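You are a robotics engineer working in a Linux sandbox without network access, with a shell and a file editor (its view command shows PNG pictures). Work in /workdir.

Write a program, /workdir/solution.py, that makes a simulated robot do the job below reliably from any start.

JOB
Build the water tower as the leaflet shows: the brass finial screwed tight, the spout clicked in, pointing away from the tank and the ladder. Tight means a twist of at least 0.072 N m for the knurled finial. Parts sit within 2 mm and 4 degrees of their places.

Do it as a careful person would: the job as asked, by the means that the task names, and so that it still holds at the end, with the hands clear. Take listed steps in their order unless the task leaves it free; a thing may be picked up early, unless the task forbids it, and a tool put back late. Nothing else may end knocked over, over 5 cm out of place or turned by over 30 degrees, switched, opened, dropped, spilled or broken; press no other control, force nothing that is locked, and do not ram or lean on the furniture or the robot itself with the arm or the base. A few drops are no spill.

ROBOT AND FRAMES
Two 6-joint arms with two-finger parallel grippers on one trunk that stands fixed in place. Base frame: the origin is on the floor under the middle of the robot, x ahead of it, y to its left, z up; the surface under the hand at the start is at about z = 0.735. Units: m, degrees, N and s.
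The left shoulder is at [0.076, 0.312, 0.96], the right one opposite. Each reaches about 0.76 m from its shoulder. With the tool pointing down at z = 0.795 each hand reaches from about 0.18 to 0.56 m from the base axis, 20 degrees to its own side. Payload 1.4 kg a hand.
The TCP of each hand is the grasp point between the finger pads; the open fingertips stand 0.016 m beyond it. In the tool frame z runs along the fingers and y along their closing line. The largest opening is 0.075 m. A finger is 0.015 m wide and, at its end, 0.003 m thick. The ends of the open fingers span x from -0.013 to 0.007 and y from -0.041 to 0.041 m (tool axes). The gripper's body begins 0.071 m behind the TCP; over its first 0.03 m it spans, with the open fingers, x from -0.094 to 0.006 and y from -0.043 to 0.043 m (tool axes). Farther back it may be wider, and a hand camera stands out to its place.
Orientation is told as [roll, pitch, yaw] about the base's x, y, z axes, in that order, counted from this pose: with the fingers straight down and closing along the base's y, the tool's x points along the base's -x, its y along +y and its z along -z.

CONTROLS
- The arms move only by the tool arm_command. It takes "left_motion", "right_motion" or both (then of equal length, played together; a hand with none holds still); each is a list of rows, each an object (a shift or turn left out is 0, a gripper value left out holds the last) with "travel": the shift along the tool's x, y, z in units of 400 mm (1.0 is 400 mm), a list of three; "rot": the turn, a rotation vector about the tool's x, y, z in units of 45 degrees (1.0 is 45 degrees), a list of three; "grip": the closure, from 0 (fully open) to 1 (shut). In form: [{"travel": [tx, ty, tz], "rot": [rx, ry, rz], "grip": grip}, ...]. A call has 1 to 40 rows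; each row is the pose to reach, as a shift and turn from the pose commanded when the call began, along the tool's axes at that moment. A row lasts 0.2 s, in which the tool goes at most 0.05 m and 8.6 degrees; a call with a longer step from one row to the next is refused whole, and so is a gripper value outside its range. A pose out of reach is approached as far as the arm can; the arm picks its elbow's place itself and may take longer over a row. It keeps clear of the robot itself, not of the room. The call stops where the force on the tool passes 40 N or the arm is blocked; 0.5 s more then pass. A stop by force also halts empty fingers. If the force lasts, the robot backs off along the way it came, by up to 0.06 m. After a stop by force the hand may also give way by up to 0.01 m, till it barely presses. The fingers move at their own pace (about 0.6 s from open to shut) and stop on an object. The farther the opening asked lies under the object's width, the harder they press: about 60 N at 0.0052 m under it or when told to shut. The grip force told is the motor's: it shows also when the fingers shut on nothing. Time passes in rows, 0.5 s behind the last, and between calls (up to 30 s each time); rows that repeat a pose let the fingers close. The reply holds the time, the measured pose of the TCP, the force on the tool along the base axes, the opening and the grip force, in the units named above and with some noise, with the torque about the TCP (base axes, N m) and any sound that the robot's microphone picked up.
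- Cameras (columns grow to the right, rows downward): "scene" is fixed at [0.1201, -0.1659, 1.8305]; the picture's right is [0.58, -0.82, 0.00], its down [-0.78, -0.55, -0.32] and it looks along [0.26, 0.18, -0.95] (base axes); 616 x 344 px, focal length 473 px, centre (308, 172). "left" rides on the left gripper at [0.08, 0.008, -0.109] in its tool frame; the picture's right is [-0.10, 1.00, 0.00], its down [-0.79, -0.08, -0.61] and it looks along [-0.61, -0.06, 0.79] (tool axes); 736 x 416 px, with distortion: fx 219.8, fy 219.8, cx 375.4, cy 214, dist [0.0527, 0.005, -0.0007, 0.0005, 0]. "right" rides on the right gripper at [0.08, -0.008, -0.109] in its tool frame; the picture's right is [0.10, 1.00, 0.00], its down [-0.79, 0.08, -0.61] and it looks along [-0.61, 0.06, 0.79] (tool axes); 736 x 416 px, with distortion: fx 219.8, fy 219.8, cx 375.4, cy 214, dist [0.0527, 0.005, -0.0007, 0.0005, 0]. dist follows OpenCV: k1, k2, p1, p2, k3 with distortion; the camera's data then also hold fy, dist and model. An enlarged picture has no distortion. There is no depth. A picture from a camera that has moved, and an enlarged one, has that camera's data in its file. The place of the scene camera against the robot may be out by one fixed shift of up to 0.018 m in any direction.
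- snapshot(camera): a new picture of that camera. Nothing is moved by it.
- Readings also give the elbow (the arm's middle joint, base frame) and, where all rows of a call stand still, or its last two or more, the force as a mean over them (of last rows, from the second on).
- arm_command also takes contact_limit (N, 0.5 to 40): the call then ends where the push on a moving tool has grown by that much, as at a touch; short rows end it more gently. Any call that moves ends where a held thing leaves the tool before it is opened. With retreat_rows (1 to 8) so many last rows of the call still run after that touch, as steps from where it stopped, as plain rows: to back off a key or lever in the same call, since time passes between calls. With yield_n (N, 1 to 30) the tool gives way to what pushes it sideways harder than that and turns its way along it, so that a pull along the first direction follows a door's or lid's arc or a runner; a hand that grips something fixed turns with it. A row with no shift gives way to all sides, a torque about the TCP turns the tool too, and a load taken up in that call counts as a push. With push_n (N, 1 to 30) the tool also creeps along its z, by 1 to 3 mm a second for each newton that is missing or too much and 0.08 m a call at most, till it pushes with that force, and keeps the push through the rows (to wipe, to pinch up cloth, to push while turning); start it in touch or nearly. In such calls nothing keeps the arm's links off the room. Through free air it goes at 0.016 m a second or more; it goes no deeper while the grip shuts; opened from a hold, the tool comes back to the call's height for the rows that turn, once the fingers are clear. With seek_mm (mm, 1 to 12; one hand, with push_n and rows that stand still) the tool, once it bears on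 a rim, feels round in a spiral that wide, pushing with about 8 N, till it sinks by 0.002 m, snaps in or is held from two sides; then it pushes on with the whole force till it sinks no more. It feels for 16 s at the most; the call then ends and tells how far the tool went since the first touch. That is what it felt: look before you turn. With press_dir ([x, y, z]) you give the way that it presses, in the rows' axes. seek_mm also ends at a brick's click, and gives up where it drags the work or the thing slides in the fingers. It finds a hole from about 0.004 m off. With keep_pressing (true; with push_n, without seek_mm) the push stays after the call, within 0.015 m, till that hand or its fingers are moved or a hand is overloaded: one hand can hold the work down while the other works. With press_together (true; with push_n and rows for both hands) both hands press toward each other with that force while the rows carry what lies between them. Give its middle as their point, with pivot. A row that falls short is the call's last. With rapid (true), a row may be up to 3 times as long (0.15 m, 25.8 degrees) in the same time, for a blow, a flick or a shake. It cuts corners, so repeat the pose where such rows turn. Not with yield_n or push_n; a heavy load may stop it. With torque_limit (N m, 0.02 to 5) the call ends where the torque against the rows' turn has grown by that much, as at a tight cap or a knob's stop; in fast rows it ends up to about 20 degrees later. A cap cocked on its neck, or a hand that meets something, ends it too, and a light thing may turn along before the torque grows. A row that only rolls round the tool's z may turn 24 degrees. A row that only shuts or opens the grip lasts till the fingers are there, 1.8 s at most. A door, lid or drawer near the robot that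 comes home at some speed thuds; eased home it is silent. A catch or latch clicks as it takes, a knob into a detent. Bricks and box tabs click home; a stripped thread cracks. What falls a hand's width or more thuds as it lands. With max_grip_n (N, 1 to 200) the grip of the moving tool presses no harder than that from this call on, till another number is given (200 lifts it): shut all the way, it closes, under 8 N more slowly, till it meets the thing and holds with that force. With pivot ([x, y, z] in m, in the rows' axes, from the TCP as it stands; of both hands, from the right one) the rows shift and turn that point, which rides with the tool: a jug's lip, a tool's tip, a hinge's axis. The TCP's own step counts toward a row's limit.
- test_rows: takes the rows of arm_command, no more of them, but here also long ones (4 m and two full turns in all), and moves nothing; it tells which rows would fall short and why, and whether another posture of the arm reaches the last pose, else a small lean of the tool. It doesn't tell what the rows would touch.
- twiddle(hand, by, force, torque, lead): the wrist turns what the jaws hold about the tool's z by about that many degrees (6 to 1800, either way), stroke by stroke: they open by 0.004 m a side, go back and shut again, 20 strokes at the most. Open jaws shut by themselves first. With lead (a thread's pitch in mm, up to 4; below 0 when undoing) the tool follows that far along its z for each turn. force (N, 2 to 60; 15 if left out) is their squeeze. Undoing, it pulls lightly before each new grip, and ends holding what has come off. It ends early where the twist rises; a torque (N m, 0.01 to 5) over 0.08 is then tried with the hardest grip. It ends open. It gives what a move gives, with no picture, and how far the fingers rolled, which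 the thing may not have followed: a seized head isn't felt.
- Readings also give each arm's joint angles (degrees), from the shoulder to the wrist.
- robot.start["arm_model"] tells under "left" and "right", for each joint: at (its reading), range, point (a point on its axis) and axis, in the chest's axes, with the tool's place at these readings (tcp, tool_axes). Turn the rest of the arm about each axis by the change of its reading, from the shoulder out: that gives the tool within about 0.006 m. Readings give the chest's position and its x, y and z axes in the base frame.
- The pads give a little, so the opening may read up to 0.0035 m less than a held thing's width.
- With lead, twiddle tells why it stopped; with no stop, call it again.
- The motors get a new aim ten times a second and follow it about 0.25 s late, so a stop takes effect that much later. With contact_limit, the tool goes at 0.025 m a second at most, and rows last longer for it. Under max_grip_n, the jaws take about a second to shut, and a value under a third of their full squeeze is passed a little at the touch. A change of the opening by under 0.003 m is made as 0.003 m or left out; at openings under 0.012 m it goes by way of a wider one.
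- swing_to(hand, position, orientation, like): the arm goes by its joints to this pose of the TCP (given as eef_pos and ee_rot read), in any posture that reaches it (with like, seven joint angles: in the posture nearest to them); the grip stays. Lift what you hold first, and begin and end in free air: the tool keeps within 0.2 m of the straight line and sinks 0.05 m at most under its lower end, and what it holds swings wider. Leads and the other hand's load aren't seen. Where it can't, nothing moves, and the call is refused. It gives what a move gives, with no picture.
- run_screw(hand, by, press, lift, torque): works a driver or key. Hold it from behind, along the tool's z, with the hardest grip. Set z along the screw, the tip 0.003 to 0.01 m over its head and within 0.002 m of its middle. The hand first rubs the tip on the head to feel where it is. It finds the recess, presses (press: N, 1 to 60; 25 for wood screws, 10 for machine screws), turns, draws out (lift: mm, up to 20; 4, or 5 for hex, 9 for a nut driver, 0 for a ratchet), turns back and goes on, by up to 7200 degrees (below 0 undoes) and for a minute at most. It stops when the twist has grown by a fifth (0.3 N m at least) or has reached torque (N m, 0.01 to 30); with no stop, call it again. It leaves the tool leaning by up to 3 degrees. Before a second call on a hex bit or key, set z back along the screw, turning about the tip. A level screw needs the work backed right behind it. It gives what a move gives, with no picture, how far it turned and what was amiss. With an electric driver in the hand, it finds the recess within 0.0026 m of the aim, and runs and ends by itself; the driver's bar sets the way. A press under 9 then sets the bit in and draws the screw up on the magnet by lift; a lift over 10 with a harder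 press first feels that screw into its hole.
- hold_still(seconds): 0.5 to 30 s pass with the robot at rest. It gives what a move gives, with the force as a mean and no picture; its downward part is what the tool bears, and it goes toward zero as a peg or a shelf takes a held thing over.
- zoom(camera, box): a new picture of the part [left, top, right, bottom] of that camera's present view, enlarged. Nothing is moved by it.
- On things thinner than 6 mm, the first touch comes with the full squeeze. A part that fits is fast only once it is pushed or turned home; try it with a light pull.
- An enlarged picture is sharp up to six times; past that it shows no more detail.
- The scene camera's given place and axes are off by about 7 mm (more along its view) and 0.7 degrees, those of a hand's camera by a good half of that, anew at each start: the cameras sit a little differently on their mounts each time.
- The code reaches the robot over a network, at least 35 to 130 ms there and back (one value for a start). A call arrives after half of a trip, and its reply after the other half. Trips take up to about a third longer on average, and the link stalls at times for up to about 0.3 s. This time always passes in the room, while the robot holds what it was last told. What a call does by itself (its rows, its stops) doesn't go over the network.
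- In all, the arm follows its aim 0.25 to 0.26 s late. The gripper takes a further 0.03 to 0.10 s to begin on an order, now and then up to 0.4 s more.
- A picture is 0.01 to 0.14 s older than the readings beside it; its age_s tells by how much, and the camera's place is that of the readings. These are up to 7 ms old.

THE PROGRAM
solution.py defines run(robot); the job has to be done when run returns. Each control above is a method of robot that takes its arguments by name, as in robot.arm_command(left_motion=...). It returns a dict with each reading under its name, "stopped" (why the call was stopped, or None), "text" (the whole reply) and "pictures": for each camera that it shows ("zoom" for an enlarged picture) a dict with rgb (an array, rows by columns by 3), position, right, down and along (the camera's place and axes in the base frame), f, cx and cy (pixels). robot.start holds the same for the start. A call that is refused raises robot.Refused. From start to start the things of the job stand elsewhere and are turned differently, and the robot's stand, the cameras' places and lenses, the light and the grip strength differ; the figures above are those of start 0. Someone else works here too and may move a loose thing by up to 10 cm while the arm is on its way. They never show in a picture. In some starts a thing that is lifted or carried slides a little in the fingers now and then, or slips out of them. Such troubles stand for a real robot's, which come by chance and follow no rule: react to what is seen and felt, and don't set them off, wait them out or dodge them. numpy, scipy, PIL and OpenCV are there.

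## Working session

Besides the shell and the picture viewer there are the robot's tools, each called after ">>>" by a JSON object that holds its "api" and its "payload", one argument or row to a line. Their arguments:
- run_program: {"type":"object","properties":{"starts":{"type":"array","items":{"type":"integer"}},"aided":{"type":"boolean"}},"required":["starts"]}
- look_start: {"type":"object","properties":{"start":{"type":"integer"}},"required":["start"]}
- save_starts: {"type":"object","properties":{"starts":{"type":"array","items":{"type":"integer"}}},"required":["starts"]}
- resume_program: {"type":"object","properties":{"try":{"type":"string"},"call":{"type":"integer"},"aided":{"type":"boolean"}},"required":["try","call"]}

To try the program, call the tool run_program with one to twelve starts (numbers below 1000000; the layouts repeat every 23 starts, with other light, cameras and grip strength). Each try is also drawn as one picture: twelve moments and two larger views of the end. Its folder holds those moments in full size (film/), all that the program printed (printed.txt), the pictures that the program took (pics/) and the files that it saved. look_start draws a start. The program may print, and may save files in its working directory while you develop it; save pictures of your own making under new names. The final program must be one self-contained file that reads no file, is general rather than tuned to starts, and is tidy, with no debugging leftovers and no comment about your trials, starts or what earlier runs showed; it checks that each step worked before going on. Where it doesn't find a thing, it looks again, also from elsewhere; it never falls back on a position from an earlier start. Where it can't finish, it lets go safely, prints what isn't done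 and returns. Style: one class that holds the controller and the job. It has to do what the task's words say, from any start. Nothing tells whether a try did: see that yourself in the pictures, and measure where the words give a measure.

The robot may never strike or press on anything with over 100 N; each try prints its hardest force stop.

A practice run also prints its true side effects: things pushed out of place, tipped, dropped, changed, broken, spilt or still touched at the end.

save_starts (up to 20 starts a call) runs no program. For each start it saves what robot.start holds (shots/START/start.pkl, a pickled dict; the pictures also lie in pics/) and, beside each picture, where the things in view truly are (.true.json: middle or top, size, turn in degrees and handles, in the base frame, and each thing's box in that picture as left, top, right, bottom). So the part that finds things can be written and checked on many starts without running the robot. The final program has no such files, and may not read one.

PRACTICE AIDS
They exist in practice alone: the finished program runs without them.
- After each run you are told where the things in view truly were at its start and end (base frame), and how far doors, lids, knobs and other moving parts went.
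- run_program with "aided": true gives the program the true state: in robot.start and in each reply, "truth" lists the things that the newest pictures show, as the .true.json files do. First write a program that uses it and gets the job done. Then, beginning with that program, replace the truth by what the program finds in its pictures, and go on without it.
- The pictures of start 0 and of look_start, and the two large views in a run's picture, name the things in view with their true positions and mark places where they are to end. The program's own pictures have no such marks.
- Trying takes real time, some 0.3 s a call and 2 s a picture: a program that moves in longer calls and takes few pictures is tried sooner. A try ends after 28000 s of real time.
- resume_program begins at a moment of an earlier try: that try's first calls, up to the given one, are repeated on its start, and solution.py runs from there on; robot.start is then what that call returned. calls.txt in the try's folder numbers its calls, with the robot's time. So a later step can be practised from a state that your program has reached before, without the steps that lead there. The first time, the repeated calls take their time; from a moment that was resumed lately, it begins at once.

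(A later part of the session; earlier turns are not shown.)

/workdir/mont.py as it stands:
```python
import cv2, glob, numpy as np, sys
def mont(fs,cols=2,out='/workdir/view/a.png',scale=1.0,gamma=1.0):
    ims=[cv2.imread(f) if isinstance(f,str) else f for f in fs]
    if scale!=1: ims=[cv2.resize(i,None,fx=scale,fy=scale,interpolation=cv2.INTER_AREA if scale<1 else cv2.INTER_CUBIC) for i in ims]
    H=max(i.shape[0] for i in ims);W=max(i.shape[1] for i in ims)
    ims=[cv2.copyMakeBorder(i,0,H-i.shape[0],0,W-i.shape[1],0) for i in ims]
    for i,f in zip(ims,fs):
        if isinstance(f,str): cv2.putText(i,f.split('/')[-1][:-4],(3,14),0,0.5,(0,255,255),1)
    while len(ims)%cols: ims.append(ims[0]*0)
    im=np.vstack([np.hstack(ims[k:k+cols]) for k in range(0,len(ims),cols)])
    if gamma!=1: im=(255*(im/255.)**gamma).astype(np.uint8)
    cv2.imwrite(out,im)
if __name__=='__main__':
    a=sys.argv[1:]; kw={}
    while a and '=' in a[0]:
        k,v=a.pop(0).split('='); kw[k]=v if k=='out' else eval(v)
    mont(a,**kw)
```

```bash
cd /workdir && cat runs/024_start11/printed.txt | head -30; awk -F'[][]' '$2>=195 && $2<=240' runs/024_start11/log.txt | cut -c1-200; ls runs/024_start11/fits | awk '$0>="0195" && $0<="0240"'
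```

```text
   SOUND 301 right hand out of reach, approached as far as the arm can: row 12 (row 12: the arm would meet the other arm; short by 0.003 m and 1.0 degrees)
[301] leg Setback: the right hand was stopped: out of reach
[470] leg Setback: the leg does not go into its socket
[576] leg Setback: the leg does not go into its socket
[695] leg Setback: the leg does not go into its socket
[809] leg Setback: the leg does not go into its socket
[940] leg Traceback (most recent call last):
  File "<all>", line 1809, in set_down
    target = self.enter(hand, station, target)
  File "<all>", line 1788, in enter
    self.plug_in(hand, target, station.mouths[-1], station.seat)
    ~~~~~~~~~~~~^^^^^^^^^^^^^^^^^^^^^^^^^^^^^^^^^^^^^^^^^^^^^^^^
  File "<all>", line 1762, in plug_in
    raise RuntimeError(f"the {hand.part.kind.name} does not go into its socket")
RuntimeError: the leg does not go into its socket

During handling of the above exception, another exception occurred:

Traceback (most recent call last):
  File "/workdir/debug.py", line 77, in install
    try: super().install(part)
         ~~~~~~~~~~~~~~~^^^^^^
  File "/workdir/debug.py", line 72, in advance
    if s.setbacks>LIMIT[0]: raise KeyError('too many setbacks: '+str(e))
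                            ^^^^^^^^^^^^^^^^^^^^^^^^^^^^^^^^^^^^^^^^^^^^
KeyError: 'too many setbacks: the leg does not go into its socket'
shaft:2m/2t@125 leg:2m/1t@170 leg:11m/70t@940
[195]   fit register 0.92/450 [ 0.2  0.2  0.1 -0.  -0.   0. ] sd [0.3 0.2 0.2 0.  0.1 0.1]
[195]   fit measure 0.78/139 [-0.1 -0.3  0.   0.3  0.   0. ] sd [0.2 0.1 0.1 0.3 0.  0. ]
[196] trim r n2 lag [ 1.1  1.1  1.8  0.3 -0.4 -0. ] F [-4.5 -0.7  0.4] w7.6 part (21.5,-23.3,18.4;t0.2,y89.7)
[197] trim r n1 lag [ 1.4  0.8  1.5  0.2 -0.5 -0.3] F [-4.5 -0.3  0.7] w7.6 part (21.5,-23.3,18.5;t0.2,y89.7)
[198] trim r n1 lag [ 1.3  1.1  1.1  0.4 -0.4 -0.2] F [ 5.5 -1.2  1.7] w7.6 part (21.0,-22.7,18.4;t0.1,y90.0)
[199]   fit register 0.97/398 [ 0.3  0.3  0.7 -0.  -0.1  0. ] sd [0.1 0.2 0.1 0.1 0.1 0.1]
[199]   fit check_hold 0.79/125 [ 0.1 -0.1 -0.1  1.1  0.1  0.1] sd [0.1 0.4 0.1 0.7 0.1 0.3]
[200]   fit register 0.90/450 [ 0.1  0.2  0.1 -0.1  0.  -0.1] sd [0.3 0.2 0.2 0.  0.1 0.1]
[200]   fit measure 0.74/139 [-0.   0.1  0.2 -1.1  0.   0. ] sd [0.2 0.1 0.1 0.3 0.  0. ]
[201] trim r n1 lag [ 1.1  1.  -0.3  0.6 -0.2 -0.2] F [-2.   0.1 -0.2] w7.6 part (20.6,-22.8,17.6;t0.3,y90.0)
[202] trim r n1 lag [ 0.9  0.7 -0.7  0.4 -0.2 -0.1] F [ 4.5 -2.5 -0.6] w7.6 part (20.7,-23.3,18.1;t0.1,y90.0)
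[203] trim r n1 lag [ 0.8  0.4 -1.1  0.4 -0.2 -0.1] F [ 0.8 -1.  -0.6] w7.6 part (20.8,-23.4,18.2;t0.1,y90.0)
[204] trim r n1 lag [ 0.7  0.1 -1.6  0.3 -0.2 -0.1] F [ 1.7 -0.7 -0.6] w7.6 part (20.8,-23.4,18.2;t0.1,y90.0)
[205] bear r n28 lag [ 0.8  2.8  6.2  1.8 -0.5  0.5] F [-6.4 -4.2  4.6] w7.6 part (20.1,-20.8,12.7;t1.2,y90.2)
[206] lower r n4 lag [ 0.6 -0.2 -1.8  0.3 -0.2  0.2] F [ 0.  -1.1 -2.3] w7.6 part (19.5,-24.9,17.2;t0.4,y90.1)
[207]   fit register 0.96/400 [-0.1  0.1  0.6  0.1  0.  -0.1] sd [0.1 0.2 0.1 0.1 0.1 0.1]
[207]   fit check_hold 0.79/125 [ 0.   0.3 -0.2  0.6  0.1 -0. ] sd [0.1 0.4 0.1 0.7 0.1 0.3]
[208]   fit register 0.90/450 [-0.   0.5  0.1  0.   0.  -0.1] sd [0.3 0.2 0.2 0.  0.1 0.1]
[208]   fit measure 0.79/140 [-0.  -0.3  0.2 -0.6 -0.   0. ] sd [0.2 0.1 0.1 0.3 0.  0. ]
[209] trim r n1 lag [-0.  -0.7 -1.6  0.1 -0.1 -0.2] F [ 5.3  0.  -1. ] w7.6 part (20.2,-23.8,18.9;t0.3,y89.7)
[210] trim r n1 lag [ 0.9 -0.3  0.5 -0.  -0.4 -0.1] F [-4.9 -0.4  1.4] w7.6 part (21.9,-22.8,21.0;t0.3,y90.0)
[211] trim r n1 lag [ 1.5 -0.3  1.1 -0.1 -0.5 -0.1] F [-4.3  0.5  0.7] w7.6 part (22.0,-22.9,20.4;t0.3,y90.0)
[212] trim r n1 lag [ 1.  -0.2  0.9 -0.2 -0.4 -0.2] F [-3.3 -0.2 -0.1] w7.6 part (20.8,-22.8,19.4;t0.2,y89.9)
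[213]   fit register 0.95/421 [-0.4 -0.3 -1.1 -0.   0.1 -0.1] sd [0.1 0.2 0.1 0.1 0.1 0.1]
[213]   fit check_hold 0.78/122 [ 0.   0.5 -0.  -0.9 -0.  -0.1] sd [0.1 0.4 0.1 0.8 0.1 0.3]
[214]   fit register 0.90/450 [ 0.2 -0.2  0.  -0.  -0.   0. ] sd [0.3 0.2 0.2 0.  0.1 0.1]
[214]   fit measure 0.81/139 [-0.1 -0.5  0.   0.6  0.   0. ] sd [0.2 0.1 0.1 0.3 0.  0. ]
[215] trim r n1 lag [ 0.8 -0.4  1.4 -0.3 -0.4 -0.2] F [ 0.  -0.4  0.9] w7.6 part (20.8,-23.1,19.6;t0.1,y89.9)
[216] bear r n27 lag [ 2.2  2.8  6.8  1.8 -0.6  0.1] F [ 4.3 -2.4  4.6] w7.6 part (21.5,-21.0,13.2;t1.1,y89.9)
[217] lower r n4 lag [-0.2  0.6 -1.3  0.4 -0.2 -0.2] F [ 2.9  0.2 -2.3] w7.6 part (18.8,-24.1,17.7;t0.4,y89.6)
[218]   fit register 0.95/394 [ 0.3 -0.1  1.   0.1 -0.1 -0. ] sd [0.1 0.2 0.1 0.1 0.1 0.1]
[218]   fit check_hold 0.85/123 [ 0.   0.1 -0.1  0.6  0.1 -0.1] sd [0.1 0.4 0.1 0.6 0.1 0.3]
[219]   fit register 0.91/450 [ 0.1  0.2 -0.  -0.  -0.  -0. ] sd [0.3 0.2 0.2 0.  0.1 0.1]
[219]   fit measure 0.72/140 [ 0.  -0.2  0.2 -0.5  0.   0. ] sd [0.2 0.1 0.1 0.3 0.  0. ]
[220] trim r n2 lag [ 0.7  0.7  0.8  0.2 -0.3 -0.1] F [-4.6 -0.4  0.6] w7.6 part (21.7,-23.0,20.8;t0.2,y90.1)
[221] trim r n1 lag [ 0.3  0.5  0.3  0.2 -0.3 -0. ] F [ 3.4 -0.3  0.8] w7.6 part (20.8,-23.1,19.1;t0.1,y90.1)
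[222]   fit register 0.96/399 [ 0.1 -0.3 -0.6  0.   0.1  0.1] sd [0.1 0.2 0.1 0.1 0.1 0.1]
[222]   fit check_hold 0.79/121 [-0.   0.3  0.1 -1.1  0.   0.1] sd [0.1 0.3 0.1 0.7 0.1 0.3]
[223]   fit register 0.90/450 [-0.  -0.1 -0.1  0.   0.  -0. ] sd [0.3 0.2 0.2 0.  0.1 0.1]
[223]   fit measure 0.74/141 [-0.1 -0.4 -0.2  1.   0.   0. ] sd [0.2 0.1 0.1 0.3 0.  0. ]
[224] trim r n1 lag [-0.4  0.4  0.6 -0.  -0.3 -0. ] F [ 2.7 -0.8 -0.4] w7.6 part (20.2,-23.1,19.4;t0.2,y90.0)
[225] trim r n1 lag [ 0.5  0.7  0.8  0.1 -0.4 -0. ] F [ 4.6  0.3 -1.5] w7.6 part (21.7,-22.6,19.2;t0.1,y90.0)
[226] trim r n1 lag [ 0.5  0.7  0.5  0.2 -0.4 -0.1] F [ 1.8 -0.4 -0.5] w7.6 part (21.3,-22.7,18.8;t0.1,y89.9)
[227] bear r n28 lag [ 2.8  3.2  5.2  1.  -1.1  0.2] F [-4.6  0.1  3.9] w7.6 part (22.4,-21.2,11.4;t0.7,y90.1)
[228] lower r n4 lag [-0.3  1.9 -0.5  0.6 -0.2  0.3] F [ 2.1 -1.8 -1.6] w7.6 part (18.6,-22.7,18.5;t0.4,y90.2)
[229]   fit register 0.11/404 [-2.2 -0.6  1.4 -0.1 -0.2  0.1] sd [0.1 0.2 0.1 0.1 0.1 0.1]
[229]   fit check_hold 0.75/119 [ 0.2  0.6  1.8 -1.3  0.1 -0. ] sd [0.1 0.3 0.1 0.7 0.1 0.3]
[230]   fit register 0.24/450 [-0.7  0.8  2.7 -0.3 -0.  -0.4] sd [0.3 0.2 0.2 0.  0.1 0.1]
[230]   fit measure 0.74/137 [-0.2 -0.1 -0.4 -0.2 -0.   0. ] sd [0.8 0.2 0.4 0.3 0.  0. ]
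[231] trim r n1 lag [-1.4  0.3 -1.4 -0.2  0.  -0.1] F [-0.1 -0.9 -0.7] w7.6 part (19.5,-25.1,18.1;t1.0,y89.6)
[232] trim r n1 lag [-1.1  0.4 -1.  -0.4 -0.  -0.3] F [-1.9  0.2 -0.4] w7.6 part (20.9,-23.6,19.1;t0.5,y89.7)
[233]   fit register 0.38/387 [-1.1  0.1  2.5  0.5  1.8 -0.2] sd [0.1 0.2 0.1 0.1 0.1 0.1]
[233]   fit check_hold 0.77/118 [-0.   0.2 -0.1  1.   0.1  0. ] sd [0.1 0.3 0.1 0.7 0.1 0.3]
[234]   fit register 0.31/450 [-3.3 -3.8 -0.3 -1.   0.2  1.8] sd [0.4 0.2 0.2 0.  0.1 0.1]
[234]   fit measure 0.52/130 [ 0.2  2.   0.5 -1.9  0.  -0. ] sd [0.7 0.1 0.4 0.2 0.  0. ]
[235] trim r n1 lag [ 1.2  0.5  1.3 -0.4 -0.3 -0.4] F [-1.4  0.   1.8] w7.6 part (23.4,-22.6,21.3;t0.3,y89.9)
[236] trim r n1 lag [ 1.5 -0.1  1.6 -0.1 -0.5 -0.2] F [-1.9  0.1  1.4] w7.6 part (22.1,-23.1,20.0;t0.3,y90.2)
[237] trim r n1 lag [ 1.3 -0.1  1.7 -0.  -0.4 -0. ] F [ 0.  -0.3  0.4] w7.6 part (21.2,-22.9,19.6;t0.2,y90.2)
[238] bear r n29 lag [ 1.9  3.5  7.7  1.9 -0.2 -0.3] F [ 3.9 -2.5  7.9] w7.6 part (21.2,-20.2,14.0;t1.3,y89.4)
[239] lower r n4 lag [ 0.4  1.1 -0.4  0.7  0.  -0.2] F [ 2.5 -0.4 -1.9] w7.6 part (19.3,-23.4,18.6;t0.5,y89.7)
[240]   fit register 0.33/373 [-2.4  2.7  1.9 -0.6  2.6 -1.5] sd [0.1 0.2 0.1 0.1 0.1 0.1]
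[240]   fit check_hold 0.71/121 [ 0.  -0.4 -0.   0.7  0.  -0. ] sd [0.1 0.3 0.1 0.7 0.1 0.3]
0195_067_register.jpg
0195_068_measure.jpg
0199_069_register.jpg
0199_070_check_hold.jpg
0200_071_register.jpg
0200_072_measure.jpg
0207_073_register.jpg
0207_074_check_hold.jpg
0208_075_register.jpg
0208_076_measure.jpg
0213_077_register.jpg
0213_078_check_hold.jpg
0214_079_register.jpg
0214_080_measure.jpg
0218_081_register.jpg
0218_082_check_hold.jpg
0219_083_register.jpg
0219_084_measure.jpg
0222_085_register.jpg
0222_086_check_hold.jpg
0223_087_register.jpg
0223_088_measure.jpg
0229_089_register.jpg
0229_090_check_hold.jpg
0230_091_register.jpg
0230_092_measure.jpg
0233_093_register.jpg
0233_094_check_hold.jpg
0234_095_register.jpg
0234_096_measure.jpg
```

View /workdir/runs/024_start11/film.png

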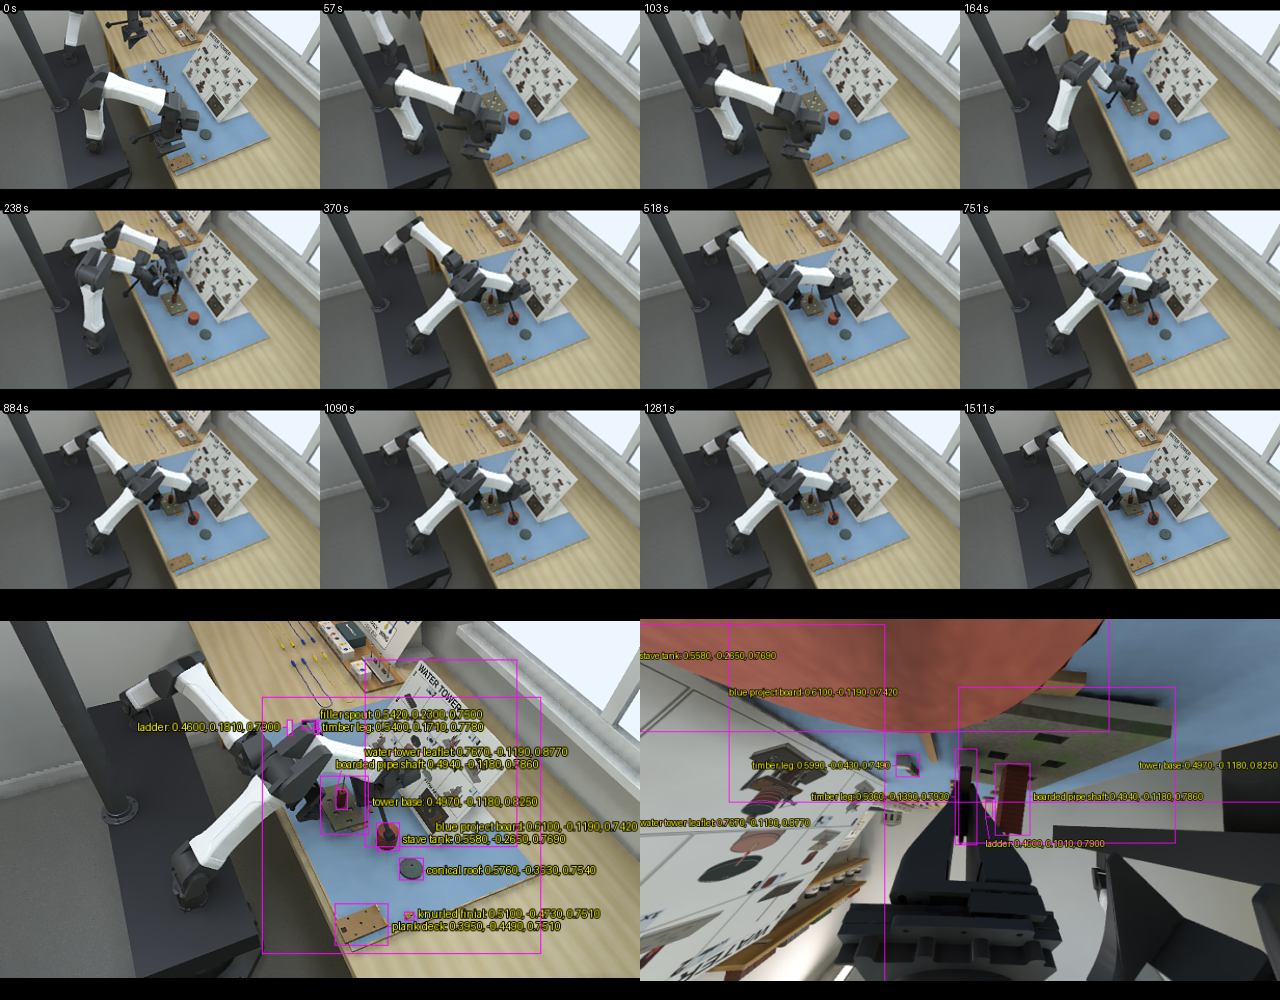

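```bash
cd /workdir && F=runs/024_start11/fits; python3 mont.py cols=2 $F/0222_085_register.jpg $F/0229_089_register.jpg $F/0223_087_register.jpg $F/0230_091_register.jpg; sed -n 224,232p runs/024_start11/calls.txt | cut -c1-300
```

```text
224 334.7 s arm_command
225 335.6 s arm_command
226 336.4 s arm_command
227 342.6 s arm_command
228 344.0 s arm_command
229 344.1 s zoom
230 345.0 s zoom
231 346.6 s arm_command
232 347.4 s arm_command
```

View /workdir/view/a.png

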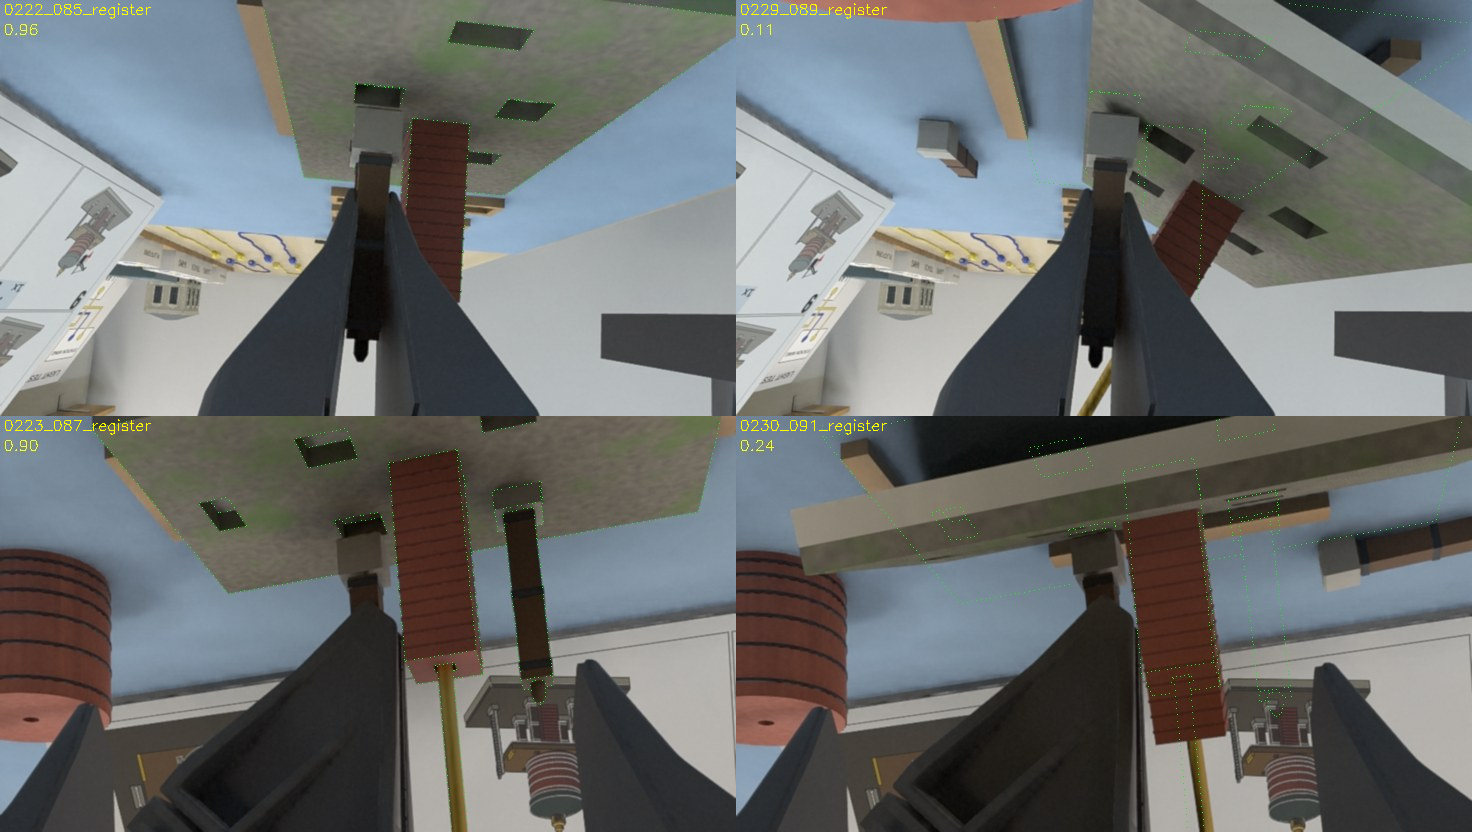

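```bash
cd /workdir && F=runs/024_start11/fits; ls $F | awk '$0>="0233" && $0<="0320"' | grep register | tr '\n' ' '; python3 mont.py cols=2 $F/0233_*register.jpg $F/0234_*register.jpg $F/0240_*register.jpg $F/0241_*register.jpg; ls runs/024_start11/film
```

```text
0233_093_register.jpg 0234_095_register.jpg 0240_097_register.jpg 0241_099_register.jpg 0246_101_register.jpg 0247_103_register.jpg 0254_105_register.jpg 0255_107_register.jpg 0259_109_register.jpg 0260_111_register.jpg 0263_113_register.jpg 0264_115_register.jpg 0271_117_register.jpg 0272_119_register.jpg 0276_121_register.jpg 0277_123_register.jpg 0284_125_register.jpg 0285_127_register.jpg 0291_129_register.jpg 0292_131_register.jpg 0296_133_register.jpg 0297_135_register.jpg 0309_138_register.jpg 0315_140_register.jpg 00_0s.png
01_57s.png
02_103s.png
03_164s.png
04_238s.png
05_370s.png
06_518s.png
07_751s.png
08_884s.png
09_1090s.png
10_1281s.png
11_1511s.png
```

View /workdir/view/a.png

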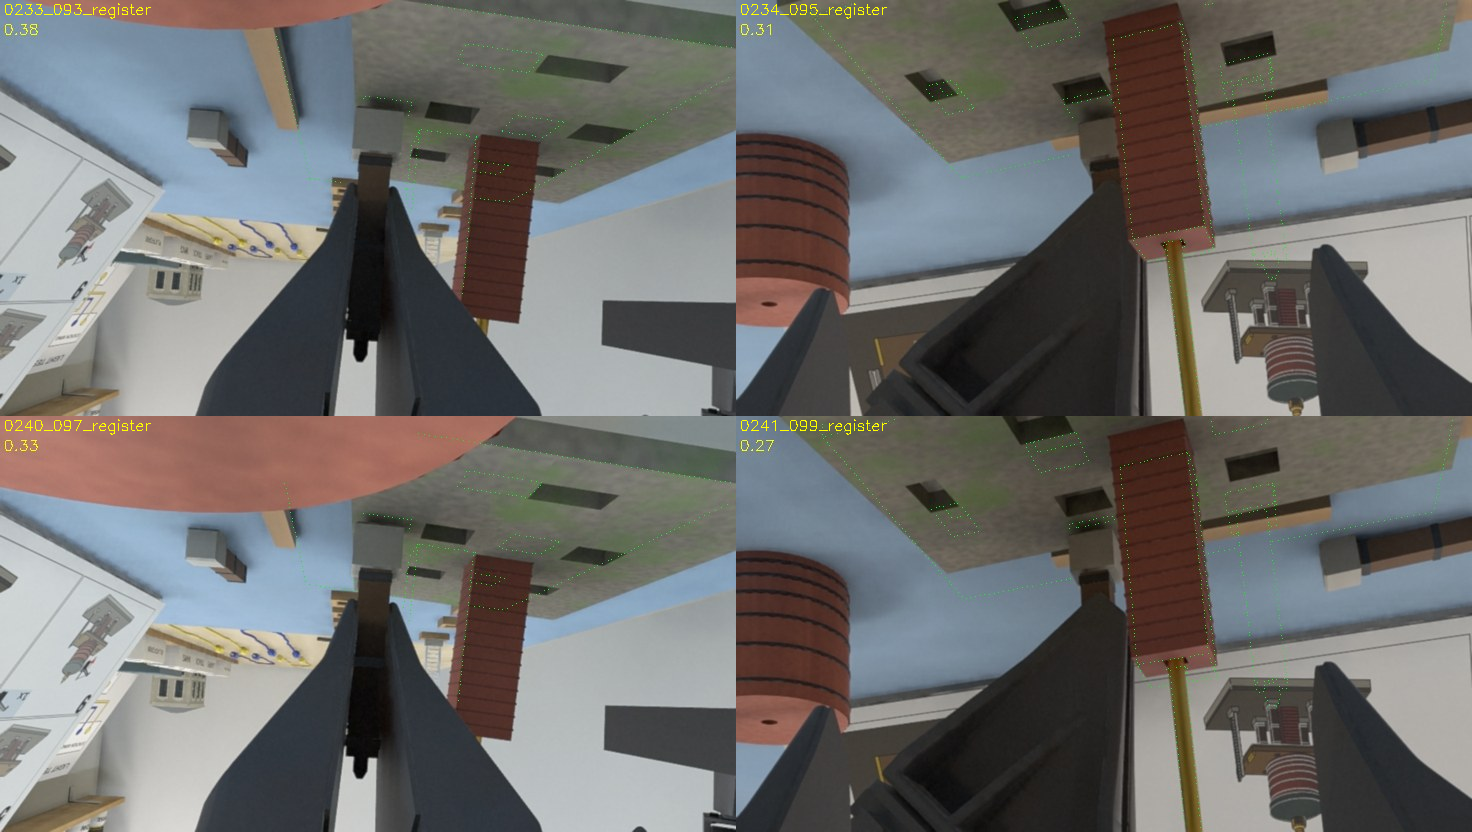

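```bash
cd /workdir && for s in 0 9 16 22 3; do echo == $s; grep -v "^  File\|^    \|Traceback\|^$" runs/024_start$s/printed.txt | cut -c1-420; done
```

```text
== 0
[795] finial Setback: the right hand was stopped: stopped in row 12 (right hand): the force on the tool passed its limit at 40 N (the readings are from after the stop); the commanded pose is now the measured one
   SOUND 1004 heard: snap
shaft:16m/3t@309 leg:2m/1t@359 leg:2m/1t@401 leg:2m/2t@451 leg:2m/1t@496 deck:2m/0t@556 tank:2m/0t@611 roof:2m/0t@655 finial:4m/0t@828 ladder:2m/3t@895 spout:6m/2t@1009
end calls 1011 pics 340 clock 1732.7 O [ 0.417 -0.132  0.744]
shaft*(0.2,-0.0,7.7;t0.1,y-0.2) leg*(21.1,23.1,8.1;t0.3,y-90.1) leg*(20.7,-23.1,8.0;t0.1,y90.1) leg*(-20.7,22.8,8.1;t0.1,y-0.0) leg*(-20.7,-23.2,8.0;t0.1,y88.7) deck*(0.4,-0.4,70.0;t0.0,y-0.1) tank*(-1.0,0.3,78.9;t0.5,y-30.4) roof*(-0.8,-0.1,129.0;t0.1,y89.5) finial*(0.0,0.0,148.2;t0.0,y0.0) ladder*(-0.0,-59.3,8.1;t0.1,y-0.9) spout*(0.5,42.6,73.0;t0.0,y-0.1)
== 9
   SOUND 107 left hand out of reach, approached as far as the arm can: row 1 (row 1: the arm would meet the other arm; short by 0.003 m and 0.0 degrees)
[107] shaft Setback: the left hand was stopped: out of reach
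   SOUND 829 left hand out of reach, approached as far as the arm can: row 1 (row 1: the arm would meet the other arm; short by 0.006 m and 0.0 degrees)
[829] spout Setback: the left hand was stopped: out of reach
   SOUND 915 heard: snap
shaft:3m/2t@157 leg:2m/1t@197 leg:2m/1t@243 leg:2m/1t@285 leg:2m/1t@324 deck:2m/0t@425 tank:2m/0t@489 roof:2m/0t@531 finial:4m/0t@741 ladder:2m/1t@781 spout:7m/3t@920
end calls 922 pics 279 clock 1520.8 O [ 0.459 -0.036  0.744]
shaft*(0.2,0.0,7.6;t0.3,y178.7) leg*(21.0,23.0,8.0;t0.2,y-90.9) leg*(20.8,-22.8,8.0;t0.0,y89.5) leg*(-20.6,22.8,8.0;t0.0,y0.1) leg*(-20.9,-23.1,8.0;t0.2,y-0.1) deck*(-0.5,0.5,69.9;t0.1,y-0.1) tank*(-0.8,-0.2,79.0;t0.2,y14.9) roof*(-0.8,0.4,128.8;t0.1,y59.9) finial*(0.0,0.0,148.6;t0.0,y0.0) ladder*(0.0,-58.6,8.1;t0.1,y-0.1) spout*(-0.4,43.5,72.9;t0.1,y-0.1)
== 16
   SOUND 334 left hand out of reach, approached as far as the arm can: row 21 (row 21: the arm would meet the other arm; short by 0.004 m and 1.0 degrees)
[334] leg Setback: the left hand was stopped: out of reach
[599] roof Setback: the roof does not slide down the rod
[781] finial Setback: the right hand was stopped: stopped in row 1 (right hand): the force on the tool passed its limit at 40 N (the readings are from after the stop); the commanded pose is now the measured one
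   SOUND 983 heard: snap
shaft:2m/2t@122 leg:2m/2t@176 leg:2m/1t@220 leg:2m/3t@292 leg:5m/3t@396 deck:2m/0t@453 tank:2m/0t@504 roof:3m/0t@641 finial:4m/0t@818 ladder:2m/2t@866 spout:6m/3t@988
end calls 990 pics 304 clock 1711.0 O [ 0.423 -0.078  0.744]
shaft*(-0.1,-0.2,7.7;t0.1,y-89.5) leg*(20.8,23.0,8.0;t0.1,y-90.1) leg*(20.8,-22.9,8.0;t0.2,y90.2) leg*(-20.8,22.8,8.0;t0.1,y-0.4) leg*(-20.9,-22.8,8.0;t0.0,y-89.7) deck*(0.3,0.2,69.9;t0.1,y0.2) tank*(-0.6,-0.7,78.8;t0.5,y-30.5) roof*(-0.4,-0.3,129.1;t0.2,y-45.7) finial*(0.0,0.0,148.0;t0.0,y0.0) ladder*(0.1,-59.0,8.1;t0.0,y-0.3) spout*(0.1,43.2,73.0;t0.1,y0.2)
== 22
[822] spout Setback: no way to grasp the spout
[822] spout Setback: no way to grasp the spout
[822] spout Setback: no way to grasp the spout
[822] spout Setback: no way to grasp the spout
[822] spout Setback: no way to grasp the spout
RuntimeError: no way to grasp the spout
During handling of the above exception, another exception occurred:
KeyError: 'too many setbacks: no way to grasp the spout'
shaft:2m/3t@141 leg:2m/1t@182 leg:4m/1t@255 leg:2m/1t@299 leg:2m/4t@380 deck:2m/0t@446 tank:2m/0t@509 roof:2m/0t@552 finial:3m/0t@734 ladder:6m/3t@822 spout:6m/0t@822
end calls 822 pics 249 clock 1409.2 O [ 0.471 -0.078  0.744]
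shaft*(0.1,0.1,7.5;t0.1,y0.1) leg*(21.2,23.0,8.0;t0.1,y-89.7) leg*(21.0,-23.1,8.0;t0.3,y89.5) leg*(-20.9,23.3,8.0;t0.2,y-0.4) leg*(-20.8,-23.2,8.0;t0.1,y0.5) deck*(-0.3,0.4,69.9;t0.2,y0.3) tank*(0.7,0.2,78.9;t0.3,y-14.7) roof*(-0.6,0.1,128.9;t0.2,y-44.5) finial*(0.0,0.0,147.9;t0.0,y0.0) ladder*(0.2,-59.3,8.2;t0.7,y-0.0) spout(52.8,84.0,7.4;t89.8,y88.8)
== 3
   SOUND 671 right hand out of reach, approached as far as the arm can: row 2 (row 2: the arm would meet the other arm; short by 0.005 m and 0.0 degrees)
[671] finial Setback: the right hand was stopped: out of reach
[933] spout Setback: the spout is not to be seen
[981] spout Setback: the spout is not to be seen
[1030] spout Setback: the spout is not to be seen
[1079] spout Setback: the spout is not to be seen
RuntimeError: the spout is not to be seen
During handling of the above exception, another exception occurred:
KeyError: 'too many setbacks: the spout is not to be seen'
shaft:2m/3t@167 leg:2m/1t@205 leg:4m/1t@285 leg:2m/2t@345 leg:2m/2t@397 deck:4m/0t@518 tank:3m/0t@571 roof:2m/0t@632 finial:3m/0t@817 ladder:2m/2t@883 spout:5m/0t@1127
end calls 1127 pics 384 clock 2280.3 O [ 0.501 -0.012  0.744]
shaft*(-0.2,0.1,7.6;t0.1,y0.1) leg*(20.9,22.9,8.0;t0.1,y-90.2) leg*(21.2,-22.7,8.0;t0.0,y89.9) leg*(-20.6,22.7,8.0;t0.1,y-1.1) leg*(-21.0,-22.9,8.0;t0.2,y0.1) deck*(-0.3,0.5,70.0;t0.0,y0.2) tank*(-0.6,0.5,78.8;t0.1,y89.9) roof*(0.3,0.5,127.9;t0.9,y-0.2) finial*(0.0,0.0,147.7;t0.0,y0.0) ladder*(0.7,-58.8,8.4;t0.7,y0.1) spout?
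```

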